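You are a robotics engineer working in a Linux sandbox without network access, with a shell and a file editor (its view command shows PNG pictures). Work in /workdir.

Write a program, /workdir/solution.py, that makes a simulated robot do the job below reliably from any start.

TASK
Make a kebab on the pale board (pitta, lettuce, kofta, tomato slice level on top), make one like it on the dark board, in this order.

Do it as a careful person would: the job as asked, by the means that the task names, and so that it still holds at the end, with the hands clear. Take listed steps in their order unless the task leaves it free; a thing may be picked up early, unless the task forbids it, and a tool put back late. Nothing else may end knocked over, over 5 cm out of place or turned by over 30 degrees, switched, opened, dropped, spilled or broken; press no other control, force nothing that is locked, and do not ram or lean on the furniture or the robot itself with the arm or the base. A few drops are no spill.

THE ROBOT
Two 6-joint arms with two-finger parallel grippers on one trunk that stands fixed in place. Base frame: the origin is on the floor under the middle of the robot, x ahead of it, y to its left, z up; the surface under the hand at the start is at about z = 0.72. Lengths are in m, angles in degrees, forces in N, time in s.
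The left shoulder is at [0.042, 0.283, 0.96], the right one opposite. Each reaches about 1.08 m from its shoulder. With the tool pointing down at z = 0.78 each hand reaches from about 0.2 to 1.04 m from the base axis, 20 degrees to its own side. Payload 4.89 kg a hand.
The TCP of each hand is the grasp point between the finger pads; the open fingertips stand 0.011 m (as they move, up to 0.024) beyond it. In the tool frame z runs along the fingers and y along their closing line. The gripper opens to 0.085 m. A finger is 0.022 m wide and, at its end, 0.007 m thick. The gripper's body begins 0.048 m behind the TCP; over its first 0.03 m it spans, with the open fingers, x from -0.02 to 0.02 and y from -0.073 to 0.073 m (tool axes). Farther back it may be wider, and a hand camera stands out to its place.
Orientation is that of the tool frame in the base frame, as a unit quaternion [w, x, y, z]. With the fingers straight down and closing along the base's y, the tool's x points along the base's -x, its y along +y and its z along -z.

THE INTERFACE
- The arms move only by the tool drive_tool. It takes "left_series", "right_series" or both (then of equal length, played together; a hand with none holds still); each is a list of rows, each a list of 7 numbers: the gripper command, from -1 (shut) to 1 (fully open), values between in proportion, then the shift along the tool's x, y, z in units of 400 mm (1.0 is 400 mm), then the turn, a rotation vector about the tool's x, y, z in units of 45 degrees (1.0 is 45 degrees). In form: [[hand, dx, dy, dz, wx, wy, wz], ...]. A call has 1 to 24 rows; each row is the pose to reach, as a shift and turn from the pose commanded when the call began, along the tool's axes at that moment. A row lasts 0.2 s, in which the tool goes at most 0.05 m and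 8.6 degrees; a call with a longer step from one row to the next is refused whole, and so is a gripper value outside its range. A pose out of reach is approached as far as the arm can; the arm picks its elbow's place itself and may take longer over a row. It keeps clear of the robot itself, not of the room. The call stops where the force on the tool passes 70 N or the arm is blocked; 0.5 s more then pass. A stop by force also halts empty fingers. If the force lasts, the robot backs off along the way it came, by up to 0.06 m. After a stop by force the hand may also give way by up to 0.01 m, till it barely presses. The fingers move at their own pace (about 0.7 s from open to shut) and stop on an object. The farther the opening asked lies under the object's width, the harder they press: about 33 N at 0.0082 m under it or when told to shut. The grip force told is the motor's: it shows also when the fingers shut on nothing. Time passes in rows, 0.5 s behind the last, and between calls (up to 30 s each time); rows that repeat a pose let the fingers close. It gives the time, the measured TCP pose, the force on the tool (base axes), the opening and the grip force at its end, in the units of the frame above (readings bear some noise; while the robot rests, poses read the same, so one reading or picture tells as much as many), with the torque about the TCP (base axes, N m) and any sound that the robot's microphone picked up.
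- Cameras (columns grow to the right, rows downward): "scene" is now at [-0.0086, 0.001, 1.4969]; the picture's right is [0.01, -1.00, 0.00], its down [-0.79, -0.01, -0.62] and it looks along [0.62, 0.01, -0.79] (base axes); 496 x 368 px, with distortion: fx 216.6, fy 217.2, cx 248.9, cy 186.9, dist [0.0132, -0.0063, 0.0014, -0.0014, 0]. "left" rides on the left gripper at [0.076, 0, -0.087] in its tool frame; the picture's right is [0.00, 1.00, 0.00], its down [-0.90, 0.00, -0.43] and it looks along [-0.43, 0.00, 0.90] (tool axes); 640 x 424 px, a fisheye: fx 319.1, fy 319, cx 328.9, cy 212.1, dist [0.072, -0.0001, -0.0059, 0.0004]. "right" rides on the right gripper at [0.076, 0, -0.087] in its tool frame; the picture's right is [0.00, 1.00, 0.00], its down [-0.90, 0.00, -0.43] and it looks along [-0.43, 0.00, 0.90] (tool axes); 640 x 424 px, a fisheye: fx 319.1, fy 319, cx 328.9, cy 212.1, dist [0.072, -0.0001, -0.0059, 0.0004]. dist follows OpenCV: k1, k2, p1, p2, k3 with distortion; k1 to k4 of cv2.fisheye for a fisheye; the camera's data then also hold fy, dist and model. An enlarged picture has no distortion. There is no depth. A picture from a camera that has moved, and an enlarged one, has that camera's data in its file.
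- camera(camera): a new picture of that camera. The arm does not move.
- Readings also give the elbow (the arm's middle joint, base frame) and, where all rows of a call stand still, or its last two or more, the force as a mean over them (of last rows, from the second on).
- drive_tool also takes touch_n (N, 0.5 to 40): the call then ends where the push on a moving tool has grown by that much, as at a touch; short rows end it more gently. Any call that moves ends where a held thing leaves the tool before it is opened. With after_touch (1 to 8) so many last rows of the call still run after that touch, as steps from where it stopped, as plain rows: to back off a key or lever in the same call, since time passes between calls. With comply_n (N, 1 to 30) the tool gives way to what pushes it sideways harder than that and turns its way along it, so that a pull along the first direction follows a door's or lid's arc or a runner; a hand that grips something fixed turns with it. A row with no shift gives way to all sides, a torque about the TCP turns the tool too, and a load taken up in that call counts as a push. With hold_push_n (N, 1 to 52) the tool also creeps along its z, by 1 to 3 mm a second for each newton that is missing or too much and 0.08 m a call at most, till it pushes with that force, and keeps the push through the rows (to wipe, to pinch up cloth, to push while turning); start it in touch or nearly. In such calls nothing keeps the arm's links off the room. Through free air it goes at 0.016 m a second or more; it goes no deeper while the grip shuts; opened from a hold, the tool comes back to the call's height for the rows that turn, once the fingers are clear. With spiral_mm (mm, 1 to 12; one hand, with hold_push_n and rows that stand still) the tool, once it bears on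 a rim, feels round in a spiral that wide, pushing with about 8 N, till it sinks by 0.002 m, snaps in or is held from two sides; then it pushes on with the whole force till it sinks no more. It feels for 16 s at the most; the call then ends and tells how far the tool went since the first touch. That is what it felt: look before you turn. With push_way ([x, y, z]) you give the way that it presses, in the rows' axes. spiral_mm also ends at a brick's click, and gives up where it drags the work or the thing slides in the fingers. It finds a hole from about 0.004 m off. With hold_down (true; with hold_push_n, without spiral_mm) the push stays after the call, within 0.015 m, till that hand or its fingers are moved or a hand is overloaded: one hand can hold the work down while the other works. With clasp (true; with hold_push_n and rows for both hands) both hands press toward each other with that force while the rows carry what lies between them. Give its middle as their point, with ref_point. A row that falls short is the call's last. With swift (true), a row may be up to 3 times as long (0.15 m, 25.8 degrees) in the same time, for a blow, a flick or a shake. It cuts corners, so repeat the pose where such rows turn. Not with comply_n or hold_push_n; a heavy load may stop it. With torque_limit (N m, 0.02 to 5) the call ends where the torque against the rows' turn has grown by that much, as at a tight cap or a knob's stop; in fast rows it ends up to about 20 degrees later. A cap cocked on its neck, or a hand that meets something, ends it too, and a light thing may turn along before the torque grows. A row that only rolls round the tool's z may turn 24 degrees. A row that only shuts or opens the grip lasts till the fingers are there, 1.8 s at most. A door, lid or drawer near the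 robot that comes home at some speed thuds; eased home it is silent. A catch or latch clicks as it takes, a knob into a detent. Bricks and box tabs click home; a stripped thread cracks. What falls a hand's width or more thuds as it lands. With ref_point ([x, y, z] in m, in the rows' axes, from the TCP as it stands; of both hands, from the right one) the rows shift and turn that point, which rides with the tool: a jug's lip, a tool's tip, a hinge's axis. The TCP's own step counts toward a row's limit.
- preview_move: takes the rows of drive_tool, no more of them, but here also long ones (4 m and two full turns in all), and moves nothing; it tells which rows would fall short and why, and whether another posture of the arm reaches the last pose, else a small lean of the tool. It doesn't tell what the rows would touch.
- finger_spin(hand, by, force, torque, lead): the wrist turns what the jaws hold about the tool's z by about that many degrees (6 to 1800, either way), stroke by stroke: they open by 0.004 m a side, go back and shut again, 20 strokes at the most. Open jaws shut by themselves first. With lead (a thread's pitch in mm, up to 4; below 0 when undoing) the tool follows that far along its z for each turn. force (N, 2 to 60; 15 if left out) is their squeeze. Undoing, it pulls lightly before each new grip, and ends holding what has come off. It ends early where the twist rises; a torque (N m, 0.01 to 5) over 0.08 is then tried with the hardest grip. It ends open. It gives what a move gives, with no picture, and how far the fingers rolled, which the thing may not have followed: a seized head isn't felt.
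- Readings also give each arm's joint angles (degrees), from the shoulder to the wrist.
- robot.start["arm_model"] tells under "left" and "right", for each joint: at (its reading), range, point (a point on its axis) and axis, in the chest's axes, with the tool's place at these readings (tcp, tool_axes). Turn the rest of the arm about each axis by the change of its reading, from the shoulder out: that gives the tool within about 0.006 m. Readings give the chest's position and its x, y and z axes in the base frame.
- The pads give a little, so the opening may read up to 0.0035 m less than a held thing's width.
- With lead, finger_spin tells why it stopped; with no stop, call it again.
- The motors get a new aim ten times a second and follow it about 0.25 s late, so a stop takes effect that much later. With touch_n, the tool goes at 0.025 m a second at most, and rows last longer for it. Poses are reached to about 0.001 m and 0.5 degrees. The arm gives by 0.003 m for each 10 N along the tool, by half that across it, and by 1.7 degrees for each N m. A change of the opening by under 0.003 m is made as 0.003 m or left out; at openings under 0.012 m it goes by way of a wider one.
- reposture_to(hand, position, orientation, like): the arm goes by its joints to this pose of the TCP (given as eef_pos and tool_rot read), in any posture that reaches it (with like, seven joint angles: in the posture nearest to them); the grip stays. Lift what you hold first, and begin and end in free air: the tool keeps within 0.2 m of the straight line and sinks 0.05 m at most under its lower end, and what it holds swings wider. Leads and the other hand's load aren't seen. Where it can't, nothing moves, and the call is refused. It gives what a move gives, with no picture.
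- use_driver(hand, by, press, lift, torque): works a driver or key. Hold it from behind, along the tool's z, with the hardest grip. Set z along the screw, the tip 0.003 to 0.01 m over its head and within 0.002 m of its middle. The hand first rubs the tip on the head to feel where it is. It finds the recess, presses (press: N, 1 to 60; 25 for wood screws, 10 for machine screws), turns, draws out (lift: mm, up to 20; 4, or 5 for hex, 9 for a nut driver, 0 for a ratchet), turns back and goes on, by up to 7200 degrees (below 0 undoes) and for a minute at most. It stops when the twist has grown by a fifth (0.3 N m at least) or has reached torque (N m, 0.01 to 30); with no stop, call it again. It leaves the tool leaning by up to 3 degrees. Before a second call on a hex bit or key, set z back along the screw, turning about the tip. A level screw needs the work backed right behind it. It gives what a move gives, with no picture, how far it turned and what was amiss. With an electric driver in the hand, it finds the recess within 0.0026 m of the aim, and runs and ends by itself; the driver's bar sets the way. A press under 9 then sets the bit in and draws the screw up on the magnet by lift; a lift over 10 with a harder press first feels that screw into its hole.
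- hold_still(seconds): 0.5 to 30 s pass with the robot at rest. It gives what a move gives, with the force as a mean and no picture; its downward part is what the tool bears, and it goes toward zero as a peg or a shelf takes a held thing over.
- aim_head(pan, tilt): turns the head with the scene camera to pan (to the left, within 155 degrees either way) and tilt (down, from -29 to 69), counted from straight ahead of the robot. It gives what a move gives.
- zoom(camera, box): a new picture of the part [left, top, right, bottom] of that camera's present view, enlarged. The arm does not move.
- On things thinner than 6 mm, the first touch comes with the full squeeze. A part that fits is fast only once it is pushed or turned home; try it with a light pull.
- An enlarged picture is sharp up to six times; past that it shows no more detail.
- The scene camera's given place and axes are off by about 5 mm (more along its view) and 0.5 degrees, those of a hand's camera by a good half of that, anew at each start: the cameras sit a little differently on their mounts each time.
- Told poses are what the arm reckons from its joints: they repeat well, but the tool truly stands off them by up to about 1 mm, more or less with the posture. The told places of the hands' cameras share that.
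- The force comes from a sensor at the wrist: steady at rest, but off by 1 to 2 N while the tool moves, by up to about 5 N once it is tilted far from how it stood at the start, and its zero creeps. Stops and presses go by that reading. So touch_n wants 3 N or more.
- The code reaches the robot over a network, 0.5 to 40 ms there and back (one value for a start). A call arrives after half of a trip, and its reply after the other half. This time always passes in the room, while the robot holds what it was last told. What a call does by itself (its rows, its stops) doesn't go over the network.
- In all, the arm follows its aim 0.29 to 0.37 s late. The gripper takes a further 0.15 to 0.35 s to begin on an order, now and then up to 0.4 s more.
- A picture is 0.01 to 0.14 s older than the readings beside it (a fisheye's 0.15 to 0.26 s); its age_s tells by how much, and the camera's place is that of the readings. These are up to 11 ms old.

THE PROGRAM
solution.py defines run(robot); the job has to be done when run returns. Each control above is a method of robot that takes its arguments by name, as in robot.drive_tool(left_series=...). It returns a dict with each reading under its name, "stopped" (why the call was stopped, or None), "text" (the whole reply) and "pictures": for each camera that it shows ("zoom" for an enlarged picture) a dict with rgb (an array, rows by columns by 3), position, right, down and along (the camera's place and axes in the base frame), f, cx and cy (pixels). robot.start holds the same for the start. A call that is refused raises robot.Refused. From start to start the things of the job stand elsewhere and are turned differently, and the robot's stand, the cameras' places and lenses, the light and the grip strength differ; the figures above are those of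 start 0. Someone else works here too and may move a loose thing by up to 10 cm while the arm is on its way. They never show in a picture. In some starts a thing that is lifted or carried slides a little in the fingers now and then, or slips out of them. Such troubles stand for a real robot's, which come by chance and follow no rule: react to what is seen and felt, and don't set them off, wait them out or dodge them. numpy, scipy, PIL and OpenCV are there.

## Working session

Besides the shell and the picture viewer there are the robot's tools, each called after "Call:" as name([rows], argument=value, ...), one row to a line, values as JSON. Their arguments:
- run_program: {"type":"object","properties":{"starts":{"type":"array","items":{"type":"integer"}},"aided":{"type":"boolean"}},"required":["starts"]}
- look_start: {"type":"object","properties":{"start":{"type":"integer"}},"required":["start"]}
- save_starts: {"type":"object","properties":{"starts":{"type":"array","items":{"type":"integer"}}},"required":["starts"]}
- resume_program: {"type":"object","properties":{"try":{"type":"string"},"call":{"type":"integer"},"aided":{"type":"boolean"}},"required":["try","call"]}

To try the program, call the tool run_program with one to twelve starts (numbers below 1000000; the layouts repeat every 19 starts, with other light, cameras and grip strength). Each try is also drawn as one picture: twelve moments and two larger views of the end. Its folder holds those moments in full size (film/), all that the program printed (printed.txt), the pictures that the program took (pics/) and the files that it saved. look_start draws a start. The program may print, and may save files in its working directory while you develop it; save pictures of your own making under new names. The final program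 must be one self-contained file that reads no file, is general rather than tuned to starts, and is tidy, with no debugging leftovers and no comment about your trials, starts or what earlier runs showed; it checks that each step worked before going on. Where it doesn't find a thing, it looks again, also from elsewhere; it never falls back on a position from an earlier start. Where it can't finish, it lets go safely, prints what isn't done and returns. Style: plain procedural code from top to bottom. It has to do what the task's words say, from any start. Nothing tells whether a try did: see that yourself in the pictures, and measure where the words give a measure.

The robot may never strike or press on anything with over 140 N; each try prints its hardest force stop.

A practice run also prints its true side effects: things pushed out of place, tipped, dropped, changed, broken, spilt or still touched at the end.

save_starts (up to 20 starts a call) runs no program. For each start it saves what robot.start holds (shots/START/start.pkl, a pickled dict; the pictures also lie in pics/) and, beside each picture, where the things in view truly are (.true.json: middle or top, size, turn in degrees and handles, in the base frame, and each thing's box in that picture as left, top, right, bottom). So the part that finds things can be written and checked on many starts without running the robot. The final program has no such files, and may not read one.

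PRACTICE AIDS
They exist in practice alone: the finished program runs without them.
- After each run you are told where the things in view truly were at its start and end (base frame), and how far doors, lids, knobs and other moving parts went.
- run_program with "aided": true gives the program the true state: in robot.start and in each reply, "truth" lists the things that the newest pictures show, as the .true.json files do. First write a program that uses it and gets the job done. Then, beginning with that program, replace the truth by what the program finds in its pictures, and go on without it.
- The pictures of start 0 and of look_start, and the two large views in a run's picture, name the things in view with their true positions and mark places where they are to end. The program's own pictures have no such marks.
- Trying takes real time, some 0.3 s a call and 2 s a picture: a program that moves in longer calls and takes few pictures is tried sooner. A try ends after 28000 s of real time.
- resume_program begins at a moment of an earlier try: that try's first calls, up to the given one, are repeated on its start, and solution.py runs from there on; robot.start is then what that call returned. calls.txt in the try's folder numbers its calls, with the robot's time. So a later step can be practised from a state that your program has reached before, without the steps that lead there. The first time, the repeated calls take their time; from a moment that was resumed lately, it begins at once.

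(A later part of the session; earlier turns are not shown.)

```bash
cd /workdir && sed -n 1,420p solution.py
```

```text
"""Makes a kebab on the pale board, then one like it on the dark board.

A hand's pose is an array [x, y, z, yaw, lean, opening]: the point midway between the fingertips,
the turn about the vertical and the lean about the tool's x axis in degrees, and the opening.
A thing is a dict of its kind, its middle "xy", its "yaw" and the height "z" on which it rests.
A stack is a list of things: a board and the layers on it. The stock holds the ingredients that are still to be used.
"cell" is a dict of the robot and of all that is known about it and about the table.
"""
from functools import lru_cache
from itertools import product

import cv2
import numpy as np
from scipy.ndimage import binary_dilation, binary_erosion, map_coordinates
from scipy.spatial.transform import Rotation

BOARDS = ("pale board", "dark board")
LAYERS = ("pitta", "lettuce", "kofta", "tomato")
ATTEMPTS = 12
LEAST_FIT = 0.33
FLAT_PITTA_AREA = 0.0105

# Heights in the base frame.
TABLE_Z = 0.72
TRAY_Z = TABLE_Z + 0.004
TRIVET_Z = TABLE_Z + 0.028
CARRY_Z = TABLE_Z + 0.10
HANG_Z = TABLE_Z + 0.27

PARKED = {"left": (0.45, 0.56, 1.0), "right": (0.45, -0.56, 1.0)}
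TABLE_MIDDLE = np.array([0.65, -0.03])
FULL_OPENING = 0.085
REACH = 0.92  # from an arm's upright axis, with the tool pointing down

# For each kind: half length, half width and squareness of its outline, the height of that
# outline over what it rests on, and by how much it raises the next layer.
SIZES = {
    "pale board": (0.105, 0.070, 30, 0.018, 0.018),
    "dark board": (0.105, 0.070, 30, 0.018, 0.018),
    "pitta": (0.0845, 0.0545, 2.1, 0.004, 0.007),
    "lettuce": (0.080, 0.042, 2, 0.011, 0.0045),
    "kofta": (0.067, 0.023, 4, 0.010, 0.018),
    "tomato": (0.0225, 0.0225, 2, 0.006, 0.008),
}
# Half of a leaf's green blade, from the notch of its white stalk to its tip.
BLADE = [(-0.030, 0.002), (-0.058, 0.018), (-0.050, 0.024), (-0.040, 0.029), (-0.020, 0.036), (0.0, 0.041),
         (0.020, 0.042), (0.040, 0.040), (0.060, 0.029), (0.070, 0.018), (0.079, 0.002)]

# The grips on each filling: the place along it, the turn of the hand, its width there and a drawback.
GRIPS = {
    "lettuce": [(-0.006, 0, 0.078, 0), (-0.018, 0, 0.075, 0.3), (0.02, 0, 0.08, 0.5), (-0.038, 0, 0.063, 1.2),
                (0.058, 0, 0.07, 1.4)],
    "kofta": [(0, 0, 0.042, 0), (0.02, 0, 0.042, 0.4), (-0.02, 0, 0.042, 0.4)],
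    "tomato": [(0, turn, 0.045, abs(turn) / 300) for turn in (0, 30, -30, 60, -60, 90)],
}
# For each filling: how far under its width the first light squeeze goes, how much deeper each further one,
# and the fingertips' height over its underside.
SQUEEZES = {"lettuce": (0.0038, 0.0018, 0.001), "kofta": (0.012, 0.003, 0.004), "tomato": (0.0057, 0.0017, 0.0015)}
FILLING_FORCE, PITTA_FORCE = 2.2, 3.0
# The openings that pinch a pitta's rim, and the force over which the dough is apt to stick to a pad.
LIGHT_PINCHES, FIRM_PINCHES, STICKING_FORCE = (0.0052, 0.0044), (0.00298, 0.0022), 13
# How far in from its rim a pitta is scooped up or gathered; each lean for scooping with the room that it needs.
SCOOP_DEPTH, GATHER_DEPTH = 0.018, 0.025
SCOOPS = ((60, 0.15), (52, 0.15), (44, 0.03))
# The way of the fingers that lay a pitta, in shares of its free length back from its far end and up from the board,
# and the share of their last lean. Hanging dough stretches, and tucks under unless it meets the board on a slant.
DRAPE = [(-0.2, 1.6, 0.1), (-0.2, 1.45, 0.1), (0.05, 1.2, 0.15), (0.28, 1.04, 0.25), (0.5, 0.88, 0.4),
         (0.71, 0.71, 0.55), (0.87, 0.5, 0.7), (0.97, 0.26, 0.85), (1.0, 0.0, 1.0)]
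# How far each layer may lie from the middle of the one below, along it and across it.
TOLERANCE = {"pitta": (0.02, 0.016), "lettuce": (0.02, 0.012), "kofta": (0.02, 0.012), "tomato": (0.02, 0.007)}

# Colours relative to the table's, so that light and colour cast drop out:
# mean and spread of log(red / green), log(blue / green) and log(green).
TABLE_RGB = (100.0, 128.0, 158.0)
COLOURS = [
    ("table", (0.00, 0.00, -0.15), (0.06, 0.06, 0.50)),
    ("china", (0.235, -0.235, 0.45), (0.025, 0.028, 0.30)),
    ("china", (0.23, -0.34, 0.18), (0.022, 0.055, 0.14)),
    ("trivet", (0.50, -0.60, -0.15), (0.05, 0.07, 0.20)),
    ("pale board", (0.38, -0.46, 0.27), (0.03, 0.05, 0.13)),
    ("dark board", (0.42, -0.33, -0.20), (0.04, 0.03, 0.22)),
    ("dark board", (0.33, -0.28, 0.12), (0.03, 0.025, 0.15)),
    ("pitta", (0.31, -0.36, 0.56), (0.05, 0.06, 0.12)),
    ("pitta", (0.24, -0.31, 0.56), (0.035, 0.035, 0.08)),
    ("lettuce", (0.17, -0.72, 0.50), (0.05, 0.10, 0.30)),
    ("kofta", (0.43, -0.42, 0.00), (0.035, 0.04, 0.16)),
    ("tomato", (0.90, -0.48, -0.15), (0.17, 0.18, 0.35)),
]


# ---------------------------------------------------------------- geometry

def heading(yaw):
    """The level unit vector at this angle."""
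    return np.array([np.cos(np.radians(yaw)), np.sin(np.radians(yaw))])


def wrap(angle, period=360):
    return (angle + period / 2) % period - period / 2


def distance(a, b):
    return float(np.linalg.norm(np.subtract(a, b)))


def radius_of(kind, angle):
    """The distance from a kind's middle to its outline, at an angle to its length."""
    length, width, squareness = SIZES[kind][:3]
    return 1 / np.linalg.norm(heading(angle).T / (length, width), ord=squareness, axis=-1)


def outline(kind):
    """The outline of a kind as a polygon, with its length along x."""
    if kind == "lettuce":
        return np.array(BLADE + [(x, -y) for x, y in reversed(BLADE)])
    angles = np.arange(0, 360, 2)
    return (radius_of(kind, angles) * heading(angles)).T


def offset_from(thing, xy):
    """Points along and across a thing, counted from its middle."""
    return (xy - thing["xy"]) @ np.array([heading(thing["yaw"]), heading(thing["yaw"] + 90)]).T


def point_on(thing, along, across):
    return thing["xy"] + along * heading(thing["yaw"]) + across * heading(thing["yaw"] + 90)


def carried(thing, before, after):
    """A thing as it lies once what carries it has gone from one place and yaw to another."""
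    return dict(thing, xy=point_on(after, *offset_from(before, thing["xy"])),
                yaw=thing["yaw"] + after["yaw"] - before["yaw"], z=thing["z"] + after["z"] - before["z"])


def place_of(pose):
    return {"xy": pose[:2], "z": pose[2], "yaw": pose[3]}


def covers(thing, xy, margin=0.0):
    length, width, squareness = SIZES[thing["kind"]][:3]
    return np.linalg.norm(offset_from(thing, xy) / (length + margin, width + margin), ord=squareness, axis=-1) < 1


def top_of(thing):
    return thing["z"] + SIZES[thing["kind"]][4]


def next_layer(stack):
    """What is to go on a stack next; None once it is a kebab."""
    return (*LAYERS, None)[len(stack) - 1]


def finger_reach(opening):
    """How far the fingertips stand beyond the TCP; they swing forward as they shut."""
    return np.interp(opening, (0, 0.015, 0.03, 0.045, 0.06, 0.07, 0.085),
                     (0.024, 0.024, 0.0234, 0.0216, 0.0188, 0.0162, 0.011))


def upright(xy, z, yaw, opening):
    return np.array([xy[0], xy[1], z, yaw, 0.0, opening])


def leaning(xy, z, azimuth, lean, opening):
    """The pose that points along an azimuth with the inner edge of its lower fingertip at a place."""
    forward, up = opening / 2 * heading(abs(lean))
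    return np.array([*(xy + forward * heading(azimuth)), z + up, wrap(azimuth - 90 * np.sign(lean)), lean, opening])


def tool_frame(pose):
    """The TCP's position and rotation matrix for a pose."""
    axes = Rotation.from_euler("ZX", pose[3:5], degrees=True).as_matrix() @ np.diag([-1.0, 1.0, -1.0])
    return pose[:3] - finger_reach(pose[5]) * axes[:, 2], axes


def read_frame(reading, hand):
    """The TCP's position and rotation matrix in a reading."""
    quaternion = np.roll(reading[hand + "_tool_rot"], -1)
    return np.array(reading[hand + "_eef_pos"]), Rotation.from_quat(quaternion).as_matrix()


# ---------------------------------------------------------------- seeing

def project(picture, points):
    """The pixels (column, row) at which points of the base frame appear."""
    rays = np.asarray(points) - picture["position"]
    x, y, z = rays @ picture["right"], rays @ picture["down"], rays @ picture["along"]
    dist = picture.get("dist")
    if picture.get("model") == "fisheye":
        radius = np.hypot(x, y) + 1e-9
        angle = np.arctan2(radius, z)
        scale = angle * np.polyval([*dist[::-1], 1], angle ** 2) / radius
    else:
        scale = 1 / np.maximum(z, 1e-3)
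        if dist is not None:
            scale = scale * np.polyval([dist[1], dist[0], 1], (x * x + y * y) * scale ** 2)
    return np.stack([picture["cx"] + picture["f"] * x * scale,
                     picture["cy"] + picture.get("fy", picture["f"]) * y * scale], axis=-1)


def level_grid(middle, half, pitch, z):
    """Points of a level square; rows run along y, columns along x."""
    steps = np.arange(-round(half / pitch), round(half / pitch) + 1) * pitch
    x, y = np.meshgrid(middle[0] + steps, middle[1] + steps)
    return np.stack([x, y, np.full_like(x, z)], axis=-1)


def sample(picture, image, points):
    """The values of an image, laid over the picture, at a 2-D array of points; 0 outside."""
    pixels = project(picture, points).astype(np.float32)
    return cv2.remap(image, pixels[..., 0], pixels[..., 1], cv2.INTER_LINEAR)


def table_colour(picture):
    """The colour in which a camera sees the blue table."""
    rgb = sample(picture, picture["rgb"], level_grid(TABLE_MIDDLE, 0.4, 0.01, TABLE_Z)).reshape(-1, 3).astype(float)
    blue = rgb[(rgb[:, 2] > 1.15 * rgb[:, 0]) & (rgb[:, 2] > rgb[:, 1])]
    if len(blue) == 0:
        return np.array(TABLE_RGB)
    return np.median(blue[blue[:, 2] > 0.6 * np.percentile(blue[:, 2], 95)], axis=0)


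def mount_error(reading, hand):
    """How far a hand's camera sits off its told place (tool axes), from the fingers' light flanks."""
    picture = reading["pictures"][hand]
    position, axes = read_frame(reading, hand)
    grey = cv2.GaussianBlur(picture["rgb"].mean(axis=2), (0, 0), 1.0)
    inner, outer, root = reading[hand + "_width"] / 2 + 0.002, reading[hand + "_width"] / 2 + 0.007, -0.0265
    marks = []
    for side in (-1, 1):
        for light in (-1, 1):
            inset = 0.0007 * light
            marks += [(0.011, side * y, z, light) for y in (inner + inset, outer - inset)
                      for z in np.linspace(-0.024, 0, 9)]
            marks += [(0.011, side * y, root + inset, light) for y in np.linspace(inner + 0.001, outer - 0.001, 6)]
    marks = np.array(marks)
    best = np.zeros(3)
    for span, count in ((0.011, 27), (0.001, 11)):
        steps = np.linspace(-span, span, count)
        shifts = best + np.stack(np.meshgrid(steps, steps, steps), axis=-1).reshape(-1, 3)
        pixels = project(picture, position + (marks[:, :3] - shifts[:, None]) @ axes.T)
        contrast = map_coordinates(grey, [pixels[..., 1], pixels[..., 0]], order=1) @ marks[:, 3]
        best = shifts[contrast.argmax()]
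    return best


def gripper_mask(picture, reading, hand):
    """1 where a hand's camera sees past its own gripper, else 0."""
    position, axes = read_frame(reading, hand)
    half = reading[hand + "_width"] / 2
    tip = finger_reach(2 * half)
    mask = np.ones(picture["rgb"].shape[:2], np.uint8)
    for side in (-1, 1):
        sections = [(0.011, half, half + 0.008, tip), (0.011, half, half + 0.012, tip - 0.036),
                    (0.016, half - 0.004, half + 0.021, tip - 0.046), (0.020, 0.005, half + 0.03, -0.058)]
        for pair in zip(sections, sections[1:]):
            corners = [(x, side * y, z) for depth, near, far, z in pair for x in (-depth, depth) for y in (near, far)]
            pixels = project(picture, position + np.array(corners) @ axes.T)
            cv2.fillConvexPoly(mask, cv2.convexHull(pixels.round().astype(np.int32)), 0)
    return cv2.erode(mask, np.ones((5, 5), np.uint8))


def colour_features(rgb, table_rgb):
    red, green, blue = np.moveaxis(np.log(np.clip(rgb, 1, 255) / table_rgb).astype(np.float32), -1, 0)
    return red - green, blue - green, green


def classify(picture, mask=1):
    """Adds to a picture an image for each colour: +1 where it is, -1 where it is not, 0 where hidden."""
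    table_rgb = table_colour(picture)
    features = colour_features(cv2.GaussianBlur(picture["rgb"].astype(np.float32), (0, 0), 1.0), table_rgb)
    weights = {}
    for name, (red, blue, level), spreads in COLOURS:
        means = colour_features(table_rgb * np.exp([level + red, level, level + blue]), table_rgb)
        misfit = sum(((value - mean) / spread) ** 2 for value, mean, spread in zip(features, means, spreads))
        weights[name] = weights.get(name, 0) + (1 + misfit / 6) ** -5
    total = sum(weights.values()) + 1e-4
    # Amid a kofta's own colour, the browns of wood are its shade and its shine; beside bread, white is bread.
    amid = cv2.morphologyEx(cv2.GaussianBlur(weights["kofta"] / total, (0, 0), 2), cv2.MORPH_CLOSE, np.ones((31, 31)))
    weights["kofta"] += np.minimum(1.3 * amid, 1) * sum(weights[wood] for wood in (*BOARDS, "trivet"))
    bleached = cv2.GaussianBlur(weights["pitta"] / total, (0, 0), 10) * (picture["rgb"][..., 0] > 247)
    weights["pitta"] += np.clip(5 * bleached, 0.3, 1) * weights["china"]
    return dict(picture, evidence={name: ((2 * weight / total - 1) * mask).astype(np.float32)
                                   for name, weight in weights.items()})


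@lru_cache(maxsize=None)
def template(kind, pitch):
    """Weights that add up to +1/2 on a band inside a kind's outline and to -1/2 on one outside."""
    half = int((np.linalg.norm(outline(kind), axis=1).max() + 0.012) / pitch)
    fine = np.zeros((8 * half + 4, 8 * half + 4), np.uint8)
    cv2.fillPoly(fine, [np.round((outline(kind) * 4 / pitch + 4 * half + 1.5) * 16).astype(np.int32)], 1, shift=4)
    depth = (cv2.distanceTransform(fine, cv2.DIST_L2, 5) - cv2.distanceTransform(1 - fine, cv2.DIST_L2, 5)) * pitch / 4
    inside, outside = (depth > 0) & (depth < 0.014), (depth < 0) & (depth > -0.008)
    weights = (inside / inside.sum() - outside / outside.sum()).astype(np.float32)
    return 8 * cv2.resize(weights, None, fx=0.25, fy=0.25, interpolation=cv2.INTER_AREA)


def match(view, kind, z, middle, reach, pitch, yaws, but):
    """For each place within reach of a middle: the place, how well the kind fits there and at which yaw."""
    weights = template(kind, pitch)
    half = weights.shape[0] // 2
    grid = level_grid(middle, (round(reach / pitch) + half) * pitch, pitch, z + SIZES[kind][3])
    evidence = sample(view, view["evidence"][kind], grid)
    for other in but:
        evidence[covers(other, grid[..., :2], 0.006)] = -1
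    fits = np.array([cv2.matchTemplate(
        evidence, cv2.warpAffine(weights, cv2.getRotationMatrix2D((half, half), -float(yaw), 1), weights.shape),
        cv2.TM_CCORR) for yaw in yaws])
    return grid[half:-half, half:-half, :2].reshape(-1, 2), fits.max(axis=0).ravel(), yaws[fits.argmax(axis=0).ravel()]


def fit_of(view, thing):
    """How well a view shows a thing at about its noted place."""
    yaws = thing["yaw"] + np.arange(-6.0, 7.0, 3)
    return match(view, thing["kind"], thing["z"], thing["xy"], 0.009, 0.003, yaws, ())[1].max()


def locate(view, kind, z, near, reach, but=()):
    """The thing of this kind near a place, other than the things "but"; None if none is seen."""
    yaws = np.arange(0, {"tomato": 1, "lettuce": 360}.get(kind, 180), 6.0)
    places, fits, yaws = match(view, kind, z, near, reach, 0.003, yaws, but)
    best = np.argmax(fits - 0.25 * np.linalg.norm(places - near, axis=1) / max(reach, 0.12))
    places, fits, yaws = match(view, kind, z, places[best], 0.006, 0.001, yaws[best] + np.arange(-6.0, 7.0), but)
    best = fits.argmax()
    if fits[best] < LEAST_FIT:
        return None
    return {"kind": kind, "xy": places[best], "yaw": yaws[best], "z": z, "fit": float(fits[best])}


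def find_bread(view, z, near, reach, but=()):
    """The patch of pitta nearest to a place, whatever its shape, with the corners of its rim; or None.

    Its browned spots tell it from china.
    """
    grid = level_grid(near, reach + 0.1, 0.002, z)
    evidence = cv2.GaussianBlur(sample(view, view["evidence"]["pitta"], grid), (0, 0), 1.0)
    browned = sample(view, view["evidence"]["pale board"], grid) > -0.6
    for other in but:
        evidence[covers(other, grid[..., :2], 0.012)] = -1
    bread = cv2.morphologyEx((evidence > 0.05).astype(np.uint8), cv2.MORPH_CLOSE, np.ones((3, 3), np.uint8))
    bread = cv2.morphologyEx(bread, cv2.MORPH_OPEN, cv2.getStructuringElement(cv2.MORPH_ELLIPSE, (7, 7)))
    patches = []
    for contour in cv2.findContours(bread, cv2.RETR_EXTERNAL, cv2.CHAIN_APPROX_NONE)[0]:
        hull = cv2.convexHull(contour)
        inside = cv2.fillConvexPoly(np.zeros_like(bread), hull, 1) > 0
        points, area = grid[inside][:, :2], inside.sum() * 0.002 ** 2
        if not 0.0045 < area < 0.025 or distance(points.mean(axis=0), near) > reach:
            continue
        if evidence[inside].mean() > 0.25 and browned[binary_erosion(inside, iterations=2)].mean() > 0.026:
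            x, y = np.linalg.eigh(np.cov(points.T))[1][:, 1]
            corners = cv2.approxPolyDP(hull, 1.5, True)[:, 0]
            patches.append({"kind": "pitta", "xy": points.mean(axis=0), "yaw": np.degrees(np.arctan2(y, x)), "z": z,
                            "rim": grid[corners[:, 1], corners[:, 0], :2], "area": area})
    return min(patches, key=lambda patch: distance(patch["xy"], near), default=None)


def clutter(view, thing):
    """A function that tells which share of some points near a thing is not on bare table or bare china."""
    grid = level_grid(thing["xy"], 0.135, 0.001, thing["z"] + 0.004)
    table, china = (sample(view, view["evidence"][name], grid) > 0 for name in ("table", "china"))
    taken = ~(table | (china & ~binary_dilation(table, iterations=6)))
    return lambda xy: map_coordinates(taken.astype(float), ((xy - grid[0, 0, :2]) / 0.001).T[::-1], order=1).mean()


def free_way(thing):
    """The level unit vector along which a short shift leaves the most room around a thing."""
    taken, rim = clutter(thing["view"], thing), outline(thing["kind"])
    rings = np.concatenate([rim + rim * gap / np.linalg.norm(rim, axis=1, keepdims=True) for gap in (0.005, 0.012)])
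    around = point_on(thing, rings[:, :1], rings[:, 1:])
    return min(heading(np.arange(0, 360, 30)).T,
               key=lambda way: taken((around + 0.025 * way)[~covers(thing, around + 0.025 * way, 0.003)]))


def inward(thing, yaw):
    """The level unit vector, across a yaw, toward the side of a thing on which less of the table shows."""
    view, side = thing["view"], heading(yaw + 90)
    beside = [level_grid(thing["xy"] + 0.07 * sign * side, 0.014, 0.002, thing["z"]) for sign in (1, -1)]
    ahead, behind = (sample(view, view["evidence"]["table"], points).mean() for points in beside)
    return side if ahead < behind else -side


def rim_is_free(view, rim, azimuth, z, room):
    """Whether a point is on a pitta's own rim, with only bare table to be seen where a hand comes in toward it."""
    def strip(name, near, far, half=0.013):
        out, across = np.meshgrid(np.linspace(near, far, 25), np.linspace(-half, half, 13))
        xy = rim - out[..., None] * heading(azimuth) + across[..., None] * heading(azimuth + 90)
        return sample(view, view["evidence"][name], np.dstack([xy, np.full_like(out, z)]))

    way, beside = strip("table", 0.006, room), strip("table", 0.003, 0.02, 0.02)
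    bare = np.sum(way < 0) < 0.04 * np.sum(way > 0) and np.sum(beside < 0) < 0.16 * np.sum(beside > 0)
    return bare and np.mean(strip("trivet", -0.008, 0.004) > 0) < 0.12


def bread_on_fingers(view, pose):
    """Whether a pitta shows, if only edge on, right under the fingertips of an upright hand."""
    across, down = np.meshgrid(np.linspace(-0.012, 0.012, 49), np.linspace(0.006, 0.035, 30))
    xy = pose[:2] + across[..., None] * heading(pose[3] + 90)
    bread, browned = (sample(view, view["evidence"][name], np.dstack([xy, pose[2] - down])).max(axis=1)
                      for name in ("pitta", "pale board"))
    return np.mean(bread > 0) > 0.3 and np.mean(browned > -0.6) > 0.1


def measure_rim(views, middle, azimuth):
    """The distance from a pitta's middle back along an azimuth to its rim, and the rim's height.

    The rim's height is the one at which two views agree on that distance.
    """
    heights = np.arange(TABLE_Z - 0.01, TABLE_Z + 0.05, 0.001)
    out, z = np.meshgrid(np.arange(0.03, 0.125, 0.0005), heights)
    radii = []
    for view in views:
        table = 0
        for across in np.linspace(-0.008, 0.008, 5):
            xy = middle - out[..., None] * heading(azimuth) + across * heading(azimuth + 90)
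            table = table + sample(view, view["evidence"]["table"], np.dstack([xy, z]))
        radii.append(out[0, np.cumsum(table, axis=1).argmin(axis=1)])
    best = np.abs(radii[0] - radii[1]).argmin()
    return radii[0][best], heights[best]
```

```bash
cd /workdir && sed -n 420,800p solution.py
```

```text
# ---------------------------------------------------------------- moving

def adopt_reading(cell, hand):
    """Takes the measured pose of a hand as the one that it is told to hold."""
    position, axes = cell["frame"][hand] = read_frame(cell["reading"], hand)
    opening = cell["pose"][hand][5]
    yaw = np.degrees(np.arctan2(-axes[1, 0], -axes[0, 0]))
    lean = np.degrees(np.arctan2(axes[:2, 2] @ heading(yaw + 90), -axes[2, 2]))
    cell["pose"][hand] = np.array([*(position + finger_reach(opening) * axes[:, 2]), yaw, lean, opening])


def rows_to(cell, hand, poses):
    position, axes = cell["frame"][hand]
    rows = []
    for pose in poses:
        new_position, new_axes = tool_frame(pose)
        rows.append([2 * pose[5] / FULL_OPENING - 1, *(axes.T @ (new_position - position) / 0.4),
                     *(Rotation.from_matrix(axes.T @ new_axes).as_rotvec(degrees=True) / 45)])
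    return {hand + "_series": np.array(rows).tolist()}


def drive(cell, hand, waypoints, step=0.045, **options):
    """Moves a hand through poses in straight lines. False if it was stopped or fell short."""
    poses = [cell["pose"][hand]]
    for goal in waypoints:
        stride = min(step, 0.045 - abs(finger_reach(goal[5]) - finger_reach(poses[-1][5])))
        count = max(1, distance(goal[:3], poses[-1][:3]) / stride, distance(goal[3:5], poses[-1][3:5]) / 7.5)
        line = np.linspace(poses[-1], goal, int(np.ceil(count)) + 1)[1:]
        line[:, 5] = goal[5]
        poses.extend(line)
    for first in range(1, len(poses), 22):
        part = poses[max(first - 1, 1):first + 22]
        reading = cell["reading"] = cell["robot"].drive_tool(**rows_to(cell, hand, part), **options)
        cell["pose"][hand], cell["frame"][hand] = part[-1], tool_frame(part[-1])
        (position, axes), (told_position, told_axes) = read_frame(reading, hand), cell["frame"][hand]
        short, askew = distance(position, told_position), distance(axes, told_axes)
        if reading["stopped"] or short > 0.003 or askew > 0.04:
            adopt_reading(cell, hand)
        if reading["stopped"] or short > 0.015 or askew > 0.15:
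            return False
    return True


def raised(pose, by):
    return pose + (0, 0, by, 0, 0, 0)


def opened(pose, opening):
    return np.append(pose[:5], opening)


def travel(cell, hand, goal, clear_z=CARRY_Z):
    """Moves a hand to a pose, keeping at least at clear_z between the two places."""
    pose = cell["pose"][hand]
    waypoints = []
    if distance(pose[:2], goal[:2]) > 0.02 or distance(pose[3:5], goal[3:5]) > 20:
        waypoints = [raised(end, clear_z - end[2]) for end in (pose, goal) if end[2] < clear_z - 0.005]
    return drive(cell, hand, waypoints + [goal])


def set_opening(cell, hand, opening, **options):
    """Moves the fingers alone. Gives the grip force."""
    row = [2 * float(opening) / FULL_OPENING - 1, 0, 0, 0, 0, 0, 0]
    reading = cell["reading"] = cell["robot"].drive_tool(**{hand + "_series": [row]}, **options)
    position, axes = cell["frame"][hand]
    cell["pose"][hand] = np.array([*(position + finger_reach(opening) * axes[:, 2]), *cell["pose"][hand][3:5], opening])
    if reading["stopped"] or options:
        adopt_reading(cell, hand)
    return reading[hand + "_grip_force"]


def squeeze(cell, hand, openings, free, least, most=np.inf):
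    """Closes the fingers to each of these openings in turn, from a free one, until the grip force is in a range."""
    for opening in openings:
        if least <= set_opening(cell, hand, opening) <= most:
            return True
        set_opening(cell, hand, free)
    return False


def press_on(cell, hand, xy, yaw, opening):
    """Lowers the fingertips from above the table's things until they press lightly on something."""
    over = upright(xy, TABLE_Z + 0.055, yaw, opening)
    return travel(cell, hand, over) and not drive(cell, hand, [raised(over, -0.06)], step=0.003, touch_n=3)


def in_reach(cell, hand, poses):
    """Whether a hand could go through these poses in turn."""
    path = [cell["pose"][hand]]
    for goal in poses:
        path.extend(np.linspace(path[-1], goal, int(abs(goal[3] - path[-1][3]) / 120) + 2)[1:])
    try:
        return "would fall short" not in cell["robot"].preview_move(**rows_to(cell, hand, path[1:]))["text"]
    except cell["robot"].Refused:
        return False


def within_reach(cell, hand, xy, z):
    """The place nearest to this one that an upright hand easily reaches at a height."""
    out = xy - cell["axis"][hand]
    return cell["axis"][hand] + out * min(1, (REACH - 0.01 - 0.25 * (z - TABLE_Z)) / np.linalg.norm(out))


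def park(cell, hand):
    """Takes an empty hand up and to its own side, out of the way and out of the view."""
    goal = np.array([*PARKED[hand], 0, 0, FULL_OPENING])
    if distance(cell["pose"][hand][:3], goal[:3]) > 0.05:
        travel(cell, hand, goal)


def other_hand(hand):
    return "left" if hand == "right" else "right"


def holds(cell, hand):
    return cell["reading"][hand + "_grip_force"] > 0.55


def put_down(cell, hand):
    """Lowers whatever a hand still holds until it touches, and lets go."""
    if holds(cell, hand):
        pose = cell["pose"][hand]
        drive(cell, hand, [raised(pose, TABLE_Z + 0.004 - pose[2])], step=0.005, touch_n=3)
        set_opening(cell, hand, min(pose[5] + 0.025, FULL_OPENING))
        drive(cell, hand, [raised(cell["pose"][hand], 0.05)])


def wrist_yaw(cell, hand, yaw):
    """This yaw or its opposite: the one inside the wrist's range that is nearest to the present one."""
    yaws = wrap(yaw, 180) + np.array([-180, 0, 180])
    return min(yaws[np.abs(yaws) <= 105], key=lambda each: abs(each - cell["pose"][hand][3]))


def viewing_yaw(cell, hand, thing):
    """The yaw at which the fingers close across a filling, and along a pitta or a board."""
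    return wrist_yaw(cell, hand, thing["yaw"] + (0 if thing["kind"] in GRIPS else 90))


def choose_hand(cell, thing, target):
    """The hand that best reaches both a thing and where it is to go, with the other one parked."""
    stretch = {hand: max(distance(cell["axis"][hand], each["xy"]) for each in (thing, target)) for hand in PARKED}
    hand = "left" if thing["kind"] == "pitta" else "right"
    if stretch[hand] > REACH - 0.07:
        hand = min(stretch, key=stretch.get)
    park(cell, other_hand(hand))
    return hand


# ---------------------------------------------------------------- finding things

def look(cell, hand):
    """A classified picture from a hand's camera."""
    reading = cell["reading"]
    picture = dict(cell["robot"].camera(camera=hand)["pictures"][hand])
    picture["position"] = picture["position"] + read_frame(reading, hand)[1] @ cell["mount"][hand]
    return classify(picture, gripper_mask(picture, reading, hand))


def look_from(cell, hand, xy, z, yaw, opening=FULL_OPENING):
    """A classified picture with the fingertips at a place, or as near to it as the arm easily reaches."""
    travel(cell, hand, upright(within_reach(cell, hand, xy, z), z, yaw, opening))
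    return look(cell, hand)


def overview(cell):
    """A classified, enlarged picture of the table from the head, with both hands parked."""
    for hand in PARKED:
        park(cell, hand)
    whole = cell["robot"].camera(camera="scene")["pictures"]["scene"]
    corners = project(whole, [(*(TABLE_MIDDLE + (x, y)), TABLE_Z) for x in (-0.36, 0.36) for y in (-0.6, 0.6)])
    box = np.clip([corners.min(axis=0), corners.max(axis=0)], 0, whole["rgb"].shape[1::-1]).astype(int)
    return classify(cell["robot"].zoom(camera="scene", box=box.ravel().tolist())["pictures"]["zoom"])


def floor_heights(kind):
    """The heights at which a kind may rest when it is not on a board."""
    return {"pitta": (TRIVET_Z, TABLE_Z), **dict.fromkeys(BOARDS, (TABLE_Z,))}.get(kind, (TRAY_Z,))


def stack_height(cell, kind, xy):
    """The top of the board, or of the layers on it, that a thing here would rest on; None if there is none."""
    tops = [top_of(layer) for stack in cell["stacks"].values() for layer in stack
            if kind in LAYERS and layer["kind"] != kind and covers(layer, xy)]
    return max(tops, default=None)


def settle(cell, view, kind, near, reach, but):
    """The outline of this kind that fits best near a place, at the height of whatever it lies on; or None."""
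    expected = stack_height(cell, kind, near)
    heights = floor_heights(kind) + (() if expected is None else (expected,))
    found = [thing for thing in (locate(view, kind, z, near, reach, but) for z in heights) if thing]
    if not found:
        return None
    thing = max(found, key=lambda each: each["fit"] - distance(each["xy"], near) * 0.25 / max(reach, 0.12))
    z = stack_height(cell, kind, thing["xy"])
    if z is None and thing["z"] not in floor_heights(kind):
        z = floor_heights(kind)[-1]
    return thing if z in (None, thing["z"]) else locate(view, kind, z, thing["xy"], 0.03, but)


def spot(cell, view, kind, near, reach):
    """A thing of this kind in a view that is neither in the stock nor on a stack, or None.

    A pitta that does not lie flat is given with its "rim".
    """
    but = [*cell["stock"].get(kind, ()),
           *(layer for stack in cell["stacks"].values() for layer in stack[1:] if layer["kind"] == kind)]
    thing = settle(cell, view, kind, near, reach, but)
    if kind != "pitta" or thing and thing["fit"] > 0.56:
        return thing
    bread = find_bread(view, TABLE_Z + 0.02, near, reach, but)
    flat = bread and settle(cell, view, kind, bread["xy"], 0.04, but)
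    if flat is None or flat["fit"] < 0.45:
        return bread
    scale = (view["position"][2] - flat["z"] - SIZES[kind][3]) / (view["position"][2] - bread["z"])
    return flat if bread["area"] * scale ** 2 > FLAT_PITTA_AREA else bread


def search(cell, kind):
    """Looks all over the table for one of a kind that is not in the stock: from the head, then with each hand."""
    thing = spot(cell, overview(cell), kind, TABLE_MIDDLE, 0.6)
    for hand, side in (("left", 1), ("right", -1)):
        for x, y in ((0.42, 0.3), (0.72, 0.3), (0.72, 0.0), (0.42, 0.0)):
            if thing is None:
                park(cell, other_hand(hand))
                place = np.array([x, side * y])
                thing = spot(cell, look_from(cell, hand, place, TABLE_Z + 0.25, 0), kind, place, 0.3)
    return thing


def survey(cell):
    """Notes roughly where the ingredients and the boards are."""
    view = overview(cell)
    for kind in LAYERS:
        cell["stock"][kind] = []
        for _ in BOARDS:
            thing = locate(view, kind, floor_heights(kind)[0], TABLE_MIDDLE, 0.6, cell["stock"][kind])
            if thing:
                cell["stock"][kind].append(thing)
    for kind in BOARDS:
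        board = locate(view, kind, TABLE_Z, TABLE_MIDDLE, 0.6) or search(cell, kind)
        cell["stacks"][kind] = [board] if board else []


def inspect(cell, hand, thing):
    """Looks at a thing from above. Gives it as it really lies, with the view; None if it is nowhere near."""
    kind = thing["kind"]
    near, far = 0.10 if kind in GRIPS else 0.14, 0.24
    height = near
    for _ in range(5):
        yaw = viewing_yaw(cell, hand, thing)
        view = look_from(cell, hand, thing["xy"] + 0.03 * heading(yaw), thing["z"] + height, yaw)
        seen = spot(cell, view, kind, thing["xy"], 0.12 if height == near else 0.2)
        if seen and height == near and distance(seen["xy"], thing["xy"]) < 0.035:
            return dict(seen, view=view)
        if not seen and height == far:
            break
        thing, height = (seen, near) if seen else (thing, far)
    return None


def follow_stack(cell, view, stack):
    """Finds the top of a stack again, and notes it if the stack has been moved.

    False if the top is not seen, or has gone elsewhere without its board.
    """
    top = stack[-1]
    but = [layer for other in cell["stacks"].values() for layer in other
           if other is not stack and layer["kind"] == top["kind"]]
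    seen = locate(view, top["kind"], top["z"], top["xy"], 0.15, but)
    if seen is None:
        return False
    shift, turn = distance(seen["xy"], top["xy"]), wrap(seen["yaw"] - top["yaw"], 180)
    moved = [carried(layer, top, dict(seen, yaw=top["yaw"] + turn)) for layer in stack]
    if len(stack) > 1 and shift > 0.025 and fit_of(view, stack[0]) > fit_of(view, moved[0]):
        return False
    if len(stack) == 1 or shift > 0.008 or abs(turn) > 8:
        stack[:] = moved
    return True


def doubt_top(cell, stack):
    """Counts the top layer of a stack as stock again, so that it is looked at, and laid anew if need be."""
    top = stack.pop()
    cell["stock"][top["kind"]].insert(0, top)


# ---------------------------------------------------------------- the pitta

def drape_path(board, grip, lean, end):
    """Poses that lay a hanging pitta along a board, far end first, with the hand toward one end of the board."""
    azimuth = board["yaw"] + end + grip["slant"]
    far = board["xy"] + (grip["radius"] - 0.009) * heading(azimuth)
    length = 2 * grip["radius"] - 0.004 - grip["depth"]
    return [np.array([*(far - back * length * heading(azimuth)), top_of(board) + 0.006 + up * length,
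                      wrap(azimuth + grip["turn"]), share * lean, grip["opening"]]) for back, up, share in DRAPE]


def kebab_behind(cell, xy, azimuth):
    """Whether the gripper's body, leaning back from a place, would stand over a kebab."""
    body = xy - np.outer(np.linspace(0.06, 0.17, 12), heading(azimuth))
    return any(covers(layer, body, 0.03).any() for stack in cell["stacks"].values() for layer in stack[2:])


def plan_drape(cell, hand, board, grip, first=()):
    """The lean and the board's end from which the hand, after the poses "first", can lay the pitta; or None."""
    for lean in np.sign(grip["lean"]) * np.array([40, 26, 14]) if grip["lean"] else [0]:
        for end in sorted((0, 180), key=lambda each: abs(drape_path(board, grip, lean, each)[0][3])):
            path, azimuth = drape_path(board, grip, lean, end), board["yaw"] + end + grip["slant"]
            if abs(path[0][3]) > 150 or abs(lean) > 30 and kebab_behind(cell, path[-1][:2], azimuth):
                continue
            if in_reach(cell, hand, [*first, path[0], path[-1], path[-1] - (*(0.04 * heading(azimuth)), 0, 0, 0, 0)]):
                return lean, end
    return None


def find_overhang(cell, hand, pitta, board):
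    """A grip on a part of the pitta's rim that stands free over the table, near one of its ends; or None."""
    for axis in sorted((pitta["yaw"], pitta["yaw"] + 180), key=lambda each: heading(each)[1]):
        yaw = viewing_yaw(cell, hand, pitta)
        view = look_from(cell, hand, pitta["xy"] - 0.115 * heading(axis) + 0.03 * heading(yaw), CARRY_Z, yaw)
        seen = locate(view, "pitta", pitta["z"], pitta["xy"], 0.03)
        if seen is None or distance(seen["xy"], pitta["xy"]) > 0.02:
            return None
        for slant, (lean, room) in product((0, -8, 8, -16, 16, -24, 24, -32, 32), SCOOPS):
            azimuth = axis + slant
            radius, z = measure_rim((pitta["view"], view), pitta["xy"], azimuth)
            rim = pitta["xy"] - radius * heading(azimuth)
            if not TABLE_Z + 0.011 < z < TRIVET_Z + 0.012 or abs(radius - radius_of("pitta", slant)) > 0.009:
                continue
            if not rim_is_free(view, rim, azimuth, z, room) or kebab_behind(cell, rim, azimuth):
                continue
            side = np.sign(wrap(azimuth))
            grip = {"rim": rim, "z": z, "azimuth": azimuth, "slant": slant, "radius": radius, "depth": SCOOP_DEPTH,
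                    "turn": -90 * side, "lean": side * lean, "opening": 0.003}
            outside = scoop_path(grip)[0]
            if plan_drape(cell, hand, board, grip, [raised(outside, CARRY_Z - outside[2]), outside]):
                return grip
    return None


def scoop_path(grip):
    """Poses that slide the lower finger under the free rim and bring it up as the fingers close."""
    azimuth, lean = grip["azimuth"], grip["lean"]
    outside, under, inside = (grip["rim"] + (grip["depth"] - back) * heading(azimuth) for back in (0.028, 0.003, 0))
    low = max(grip["z"] - 0.016, TABLE_Z + 0.009)
    return [leaning(outside, low, azimuth, lean, 0.046), leaning(under, low, azimuth, lean, 0.046),
            leaning(under, low + 0.009, azimuth, lean, 0.028),
            opened(leaning(inside, TRIVET_Z + 0.004, azimuth, lean, 0), 0.014)]


def scoop_pitta(cell, hand, grip):
    """Takes the free rim by its two faces. Backs out if nothing, or something thicker than a pitta, is gripped."""
    outside, under, *closing = scoop_path(grip)
    if not travel(cell, hand, raised(outside, 0.04)):
        return False
    if drive(cell, hand, [outside, under], step=0.005, touch_n=4):
        for pose in closing:
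            drive(cell, hand, [pose])
        gripped = (squeeze(cell, hand, LIGHT_PINCHES, 0.014, PITTA_FORCE, STICKING_FORCE)
                   or squeeze(cell, hand, FIRM_PINCHES, 0.014, PITTA_FORCE))
        if gripped and cell["reading"][hand + "_width"] < 0.0065:
            return True
        set_opening(cell, hand, 0.02)
    drive(cell, hand, [raised(outside, 0.007), raised(outside, 0.05)], step=0.02)
    return False


def choose_gather(cell, hand, pitta, board, failed):
    """A grip across an end of a flat pitta, or away from the fold of a folded one, unlike those that have failed."""
    if "rim" in pitta:
        sides = np.roll(pitta["rim"], -1, axis=0) - pitta["rim"]
        fold = np.linalg.norm(sides, axis=1).argmax()
        turns = (0, -35, 35, -70, 70, 180)
        away = np.degrees(np.arctan2(*sides[fold][::-1])) + 90
        away += 180 * (heading(away) @ (pitta["xy"] - pitta["rim"][fold]) < 0)
        ends = [(pitta["rim"][np.argmax(pitta["rim"] @ heading(away + turn))], away + turn + 180, abs(turn) / 150)
                for turn in turns]
    else:
        ends = [(pitta["xy"] - SIZES["pitta"][0] * heading(axis), axis, 0)
```

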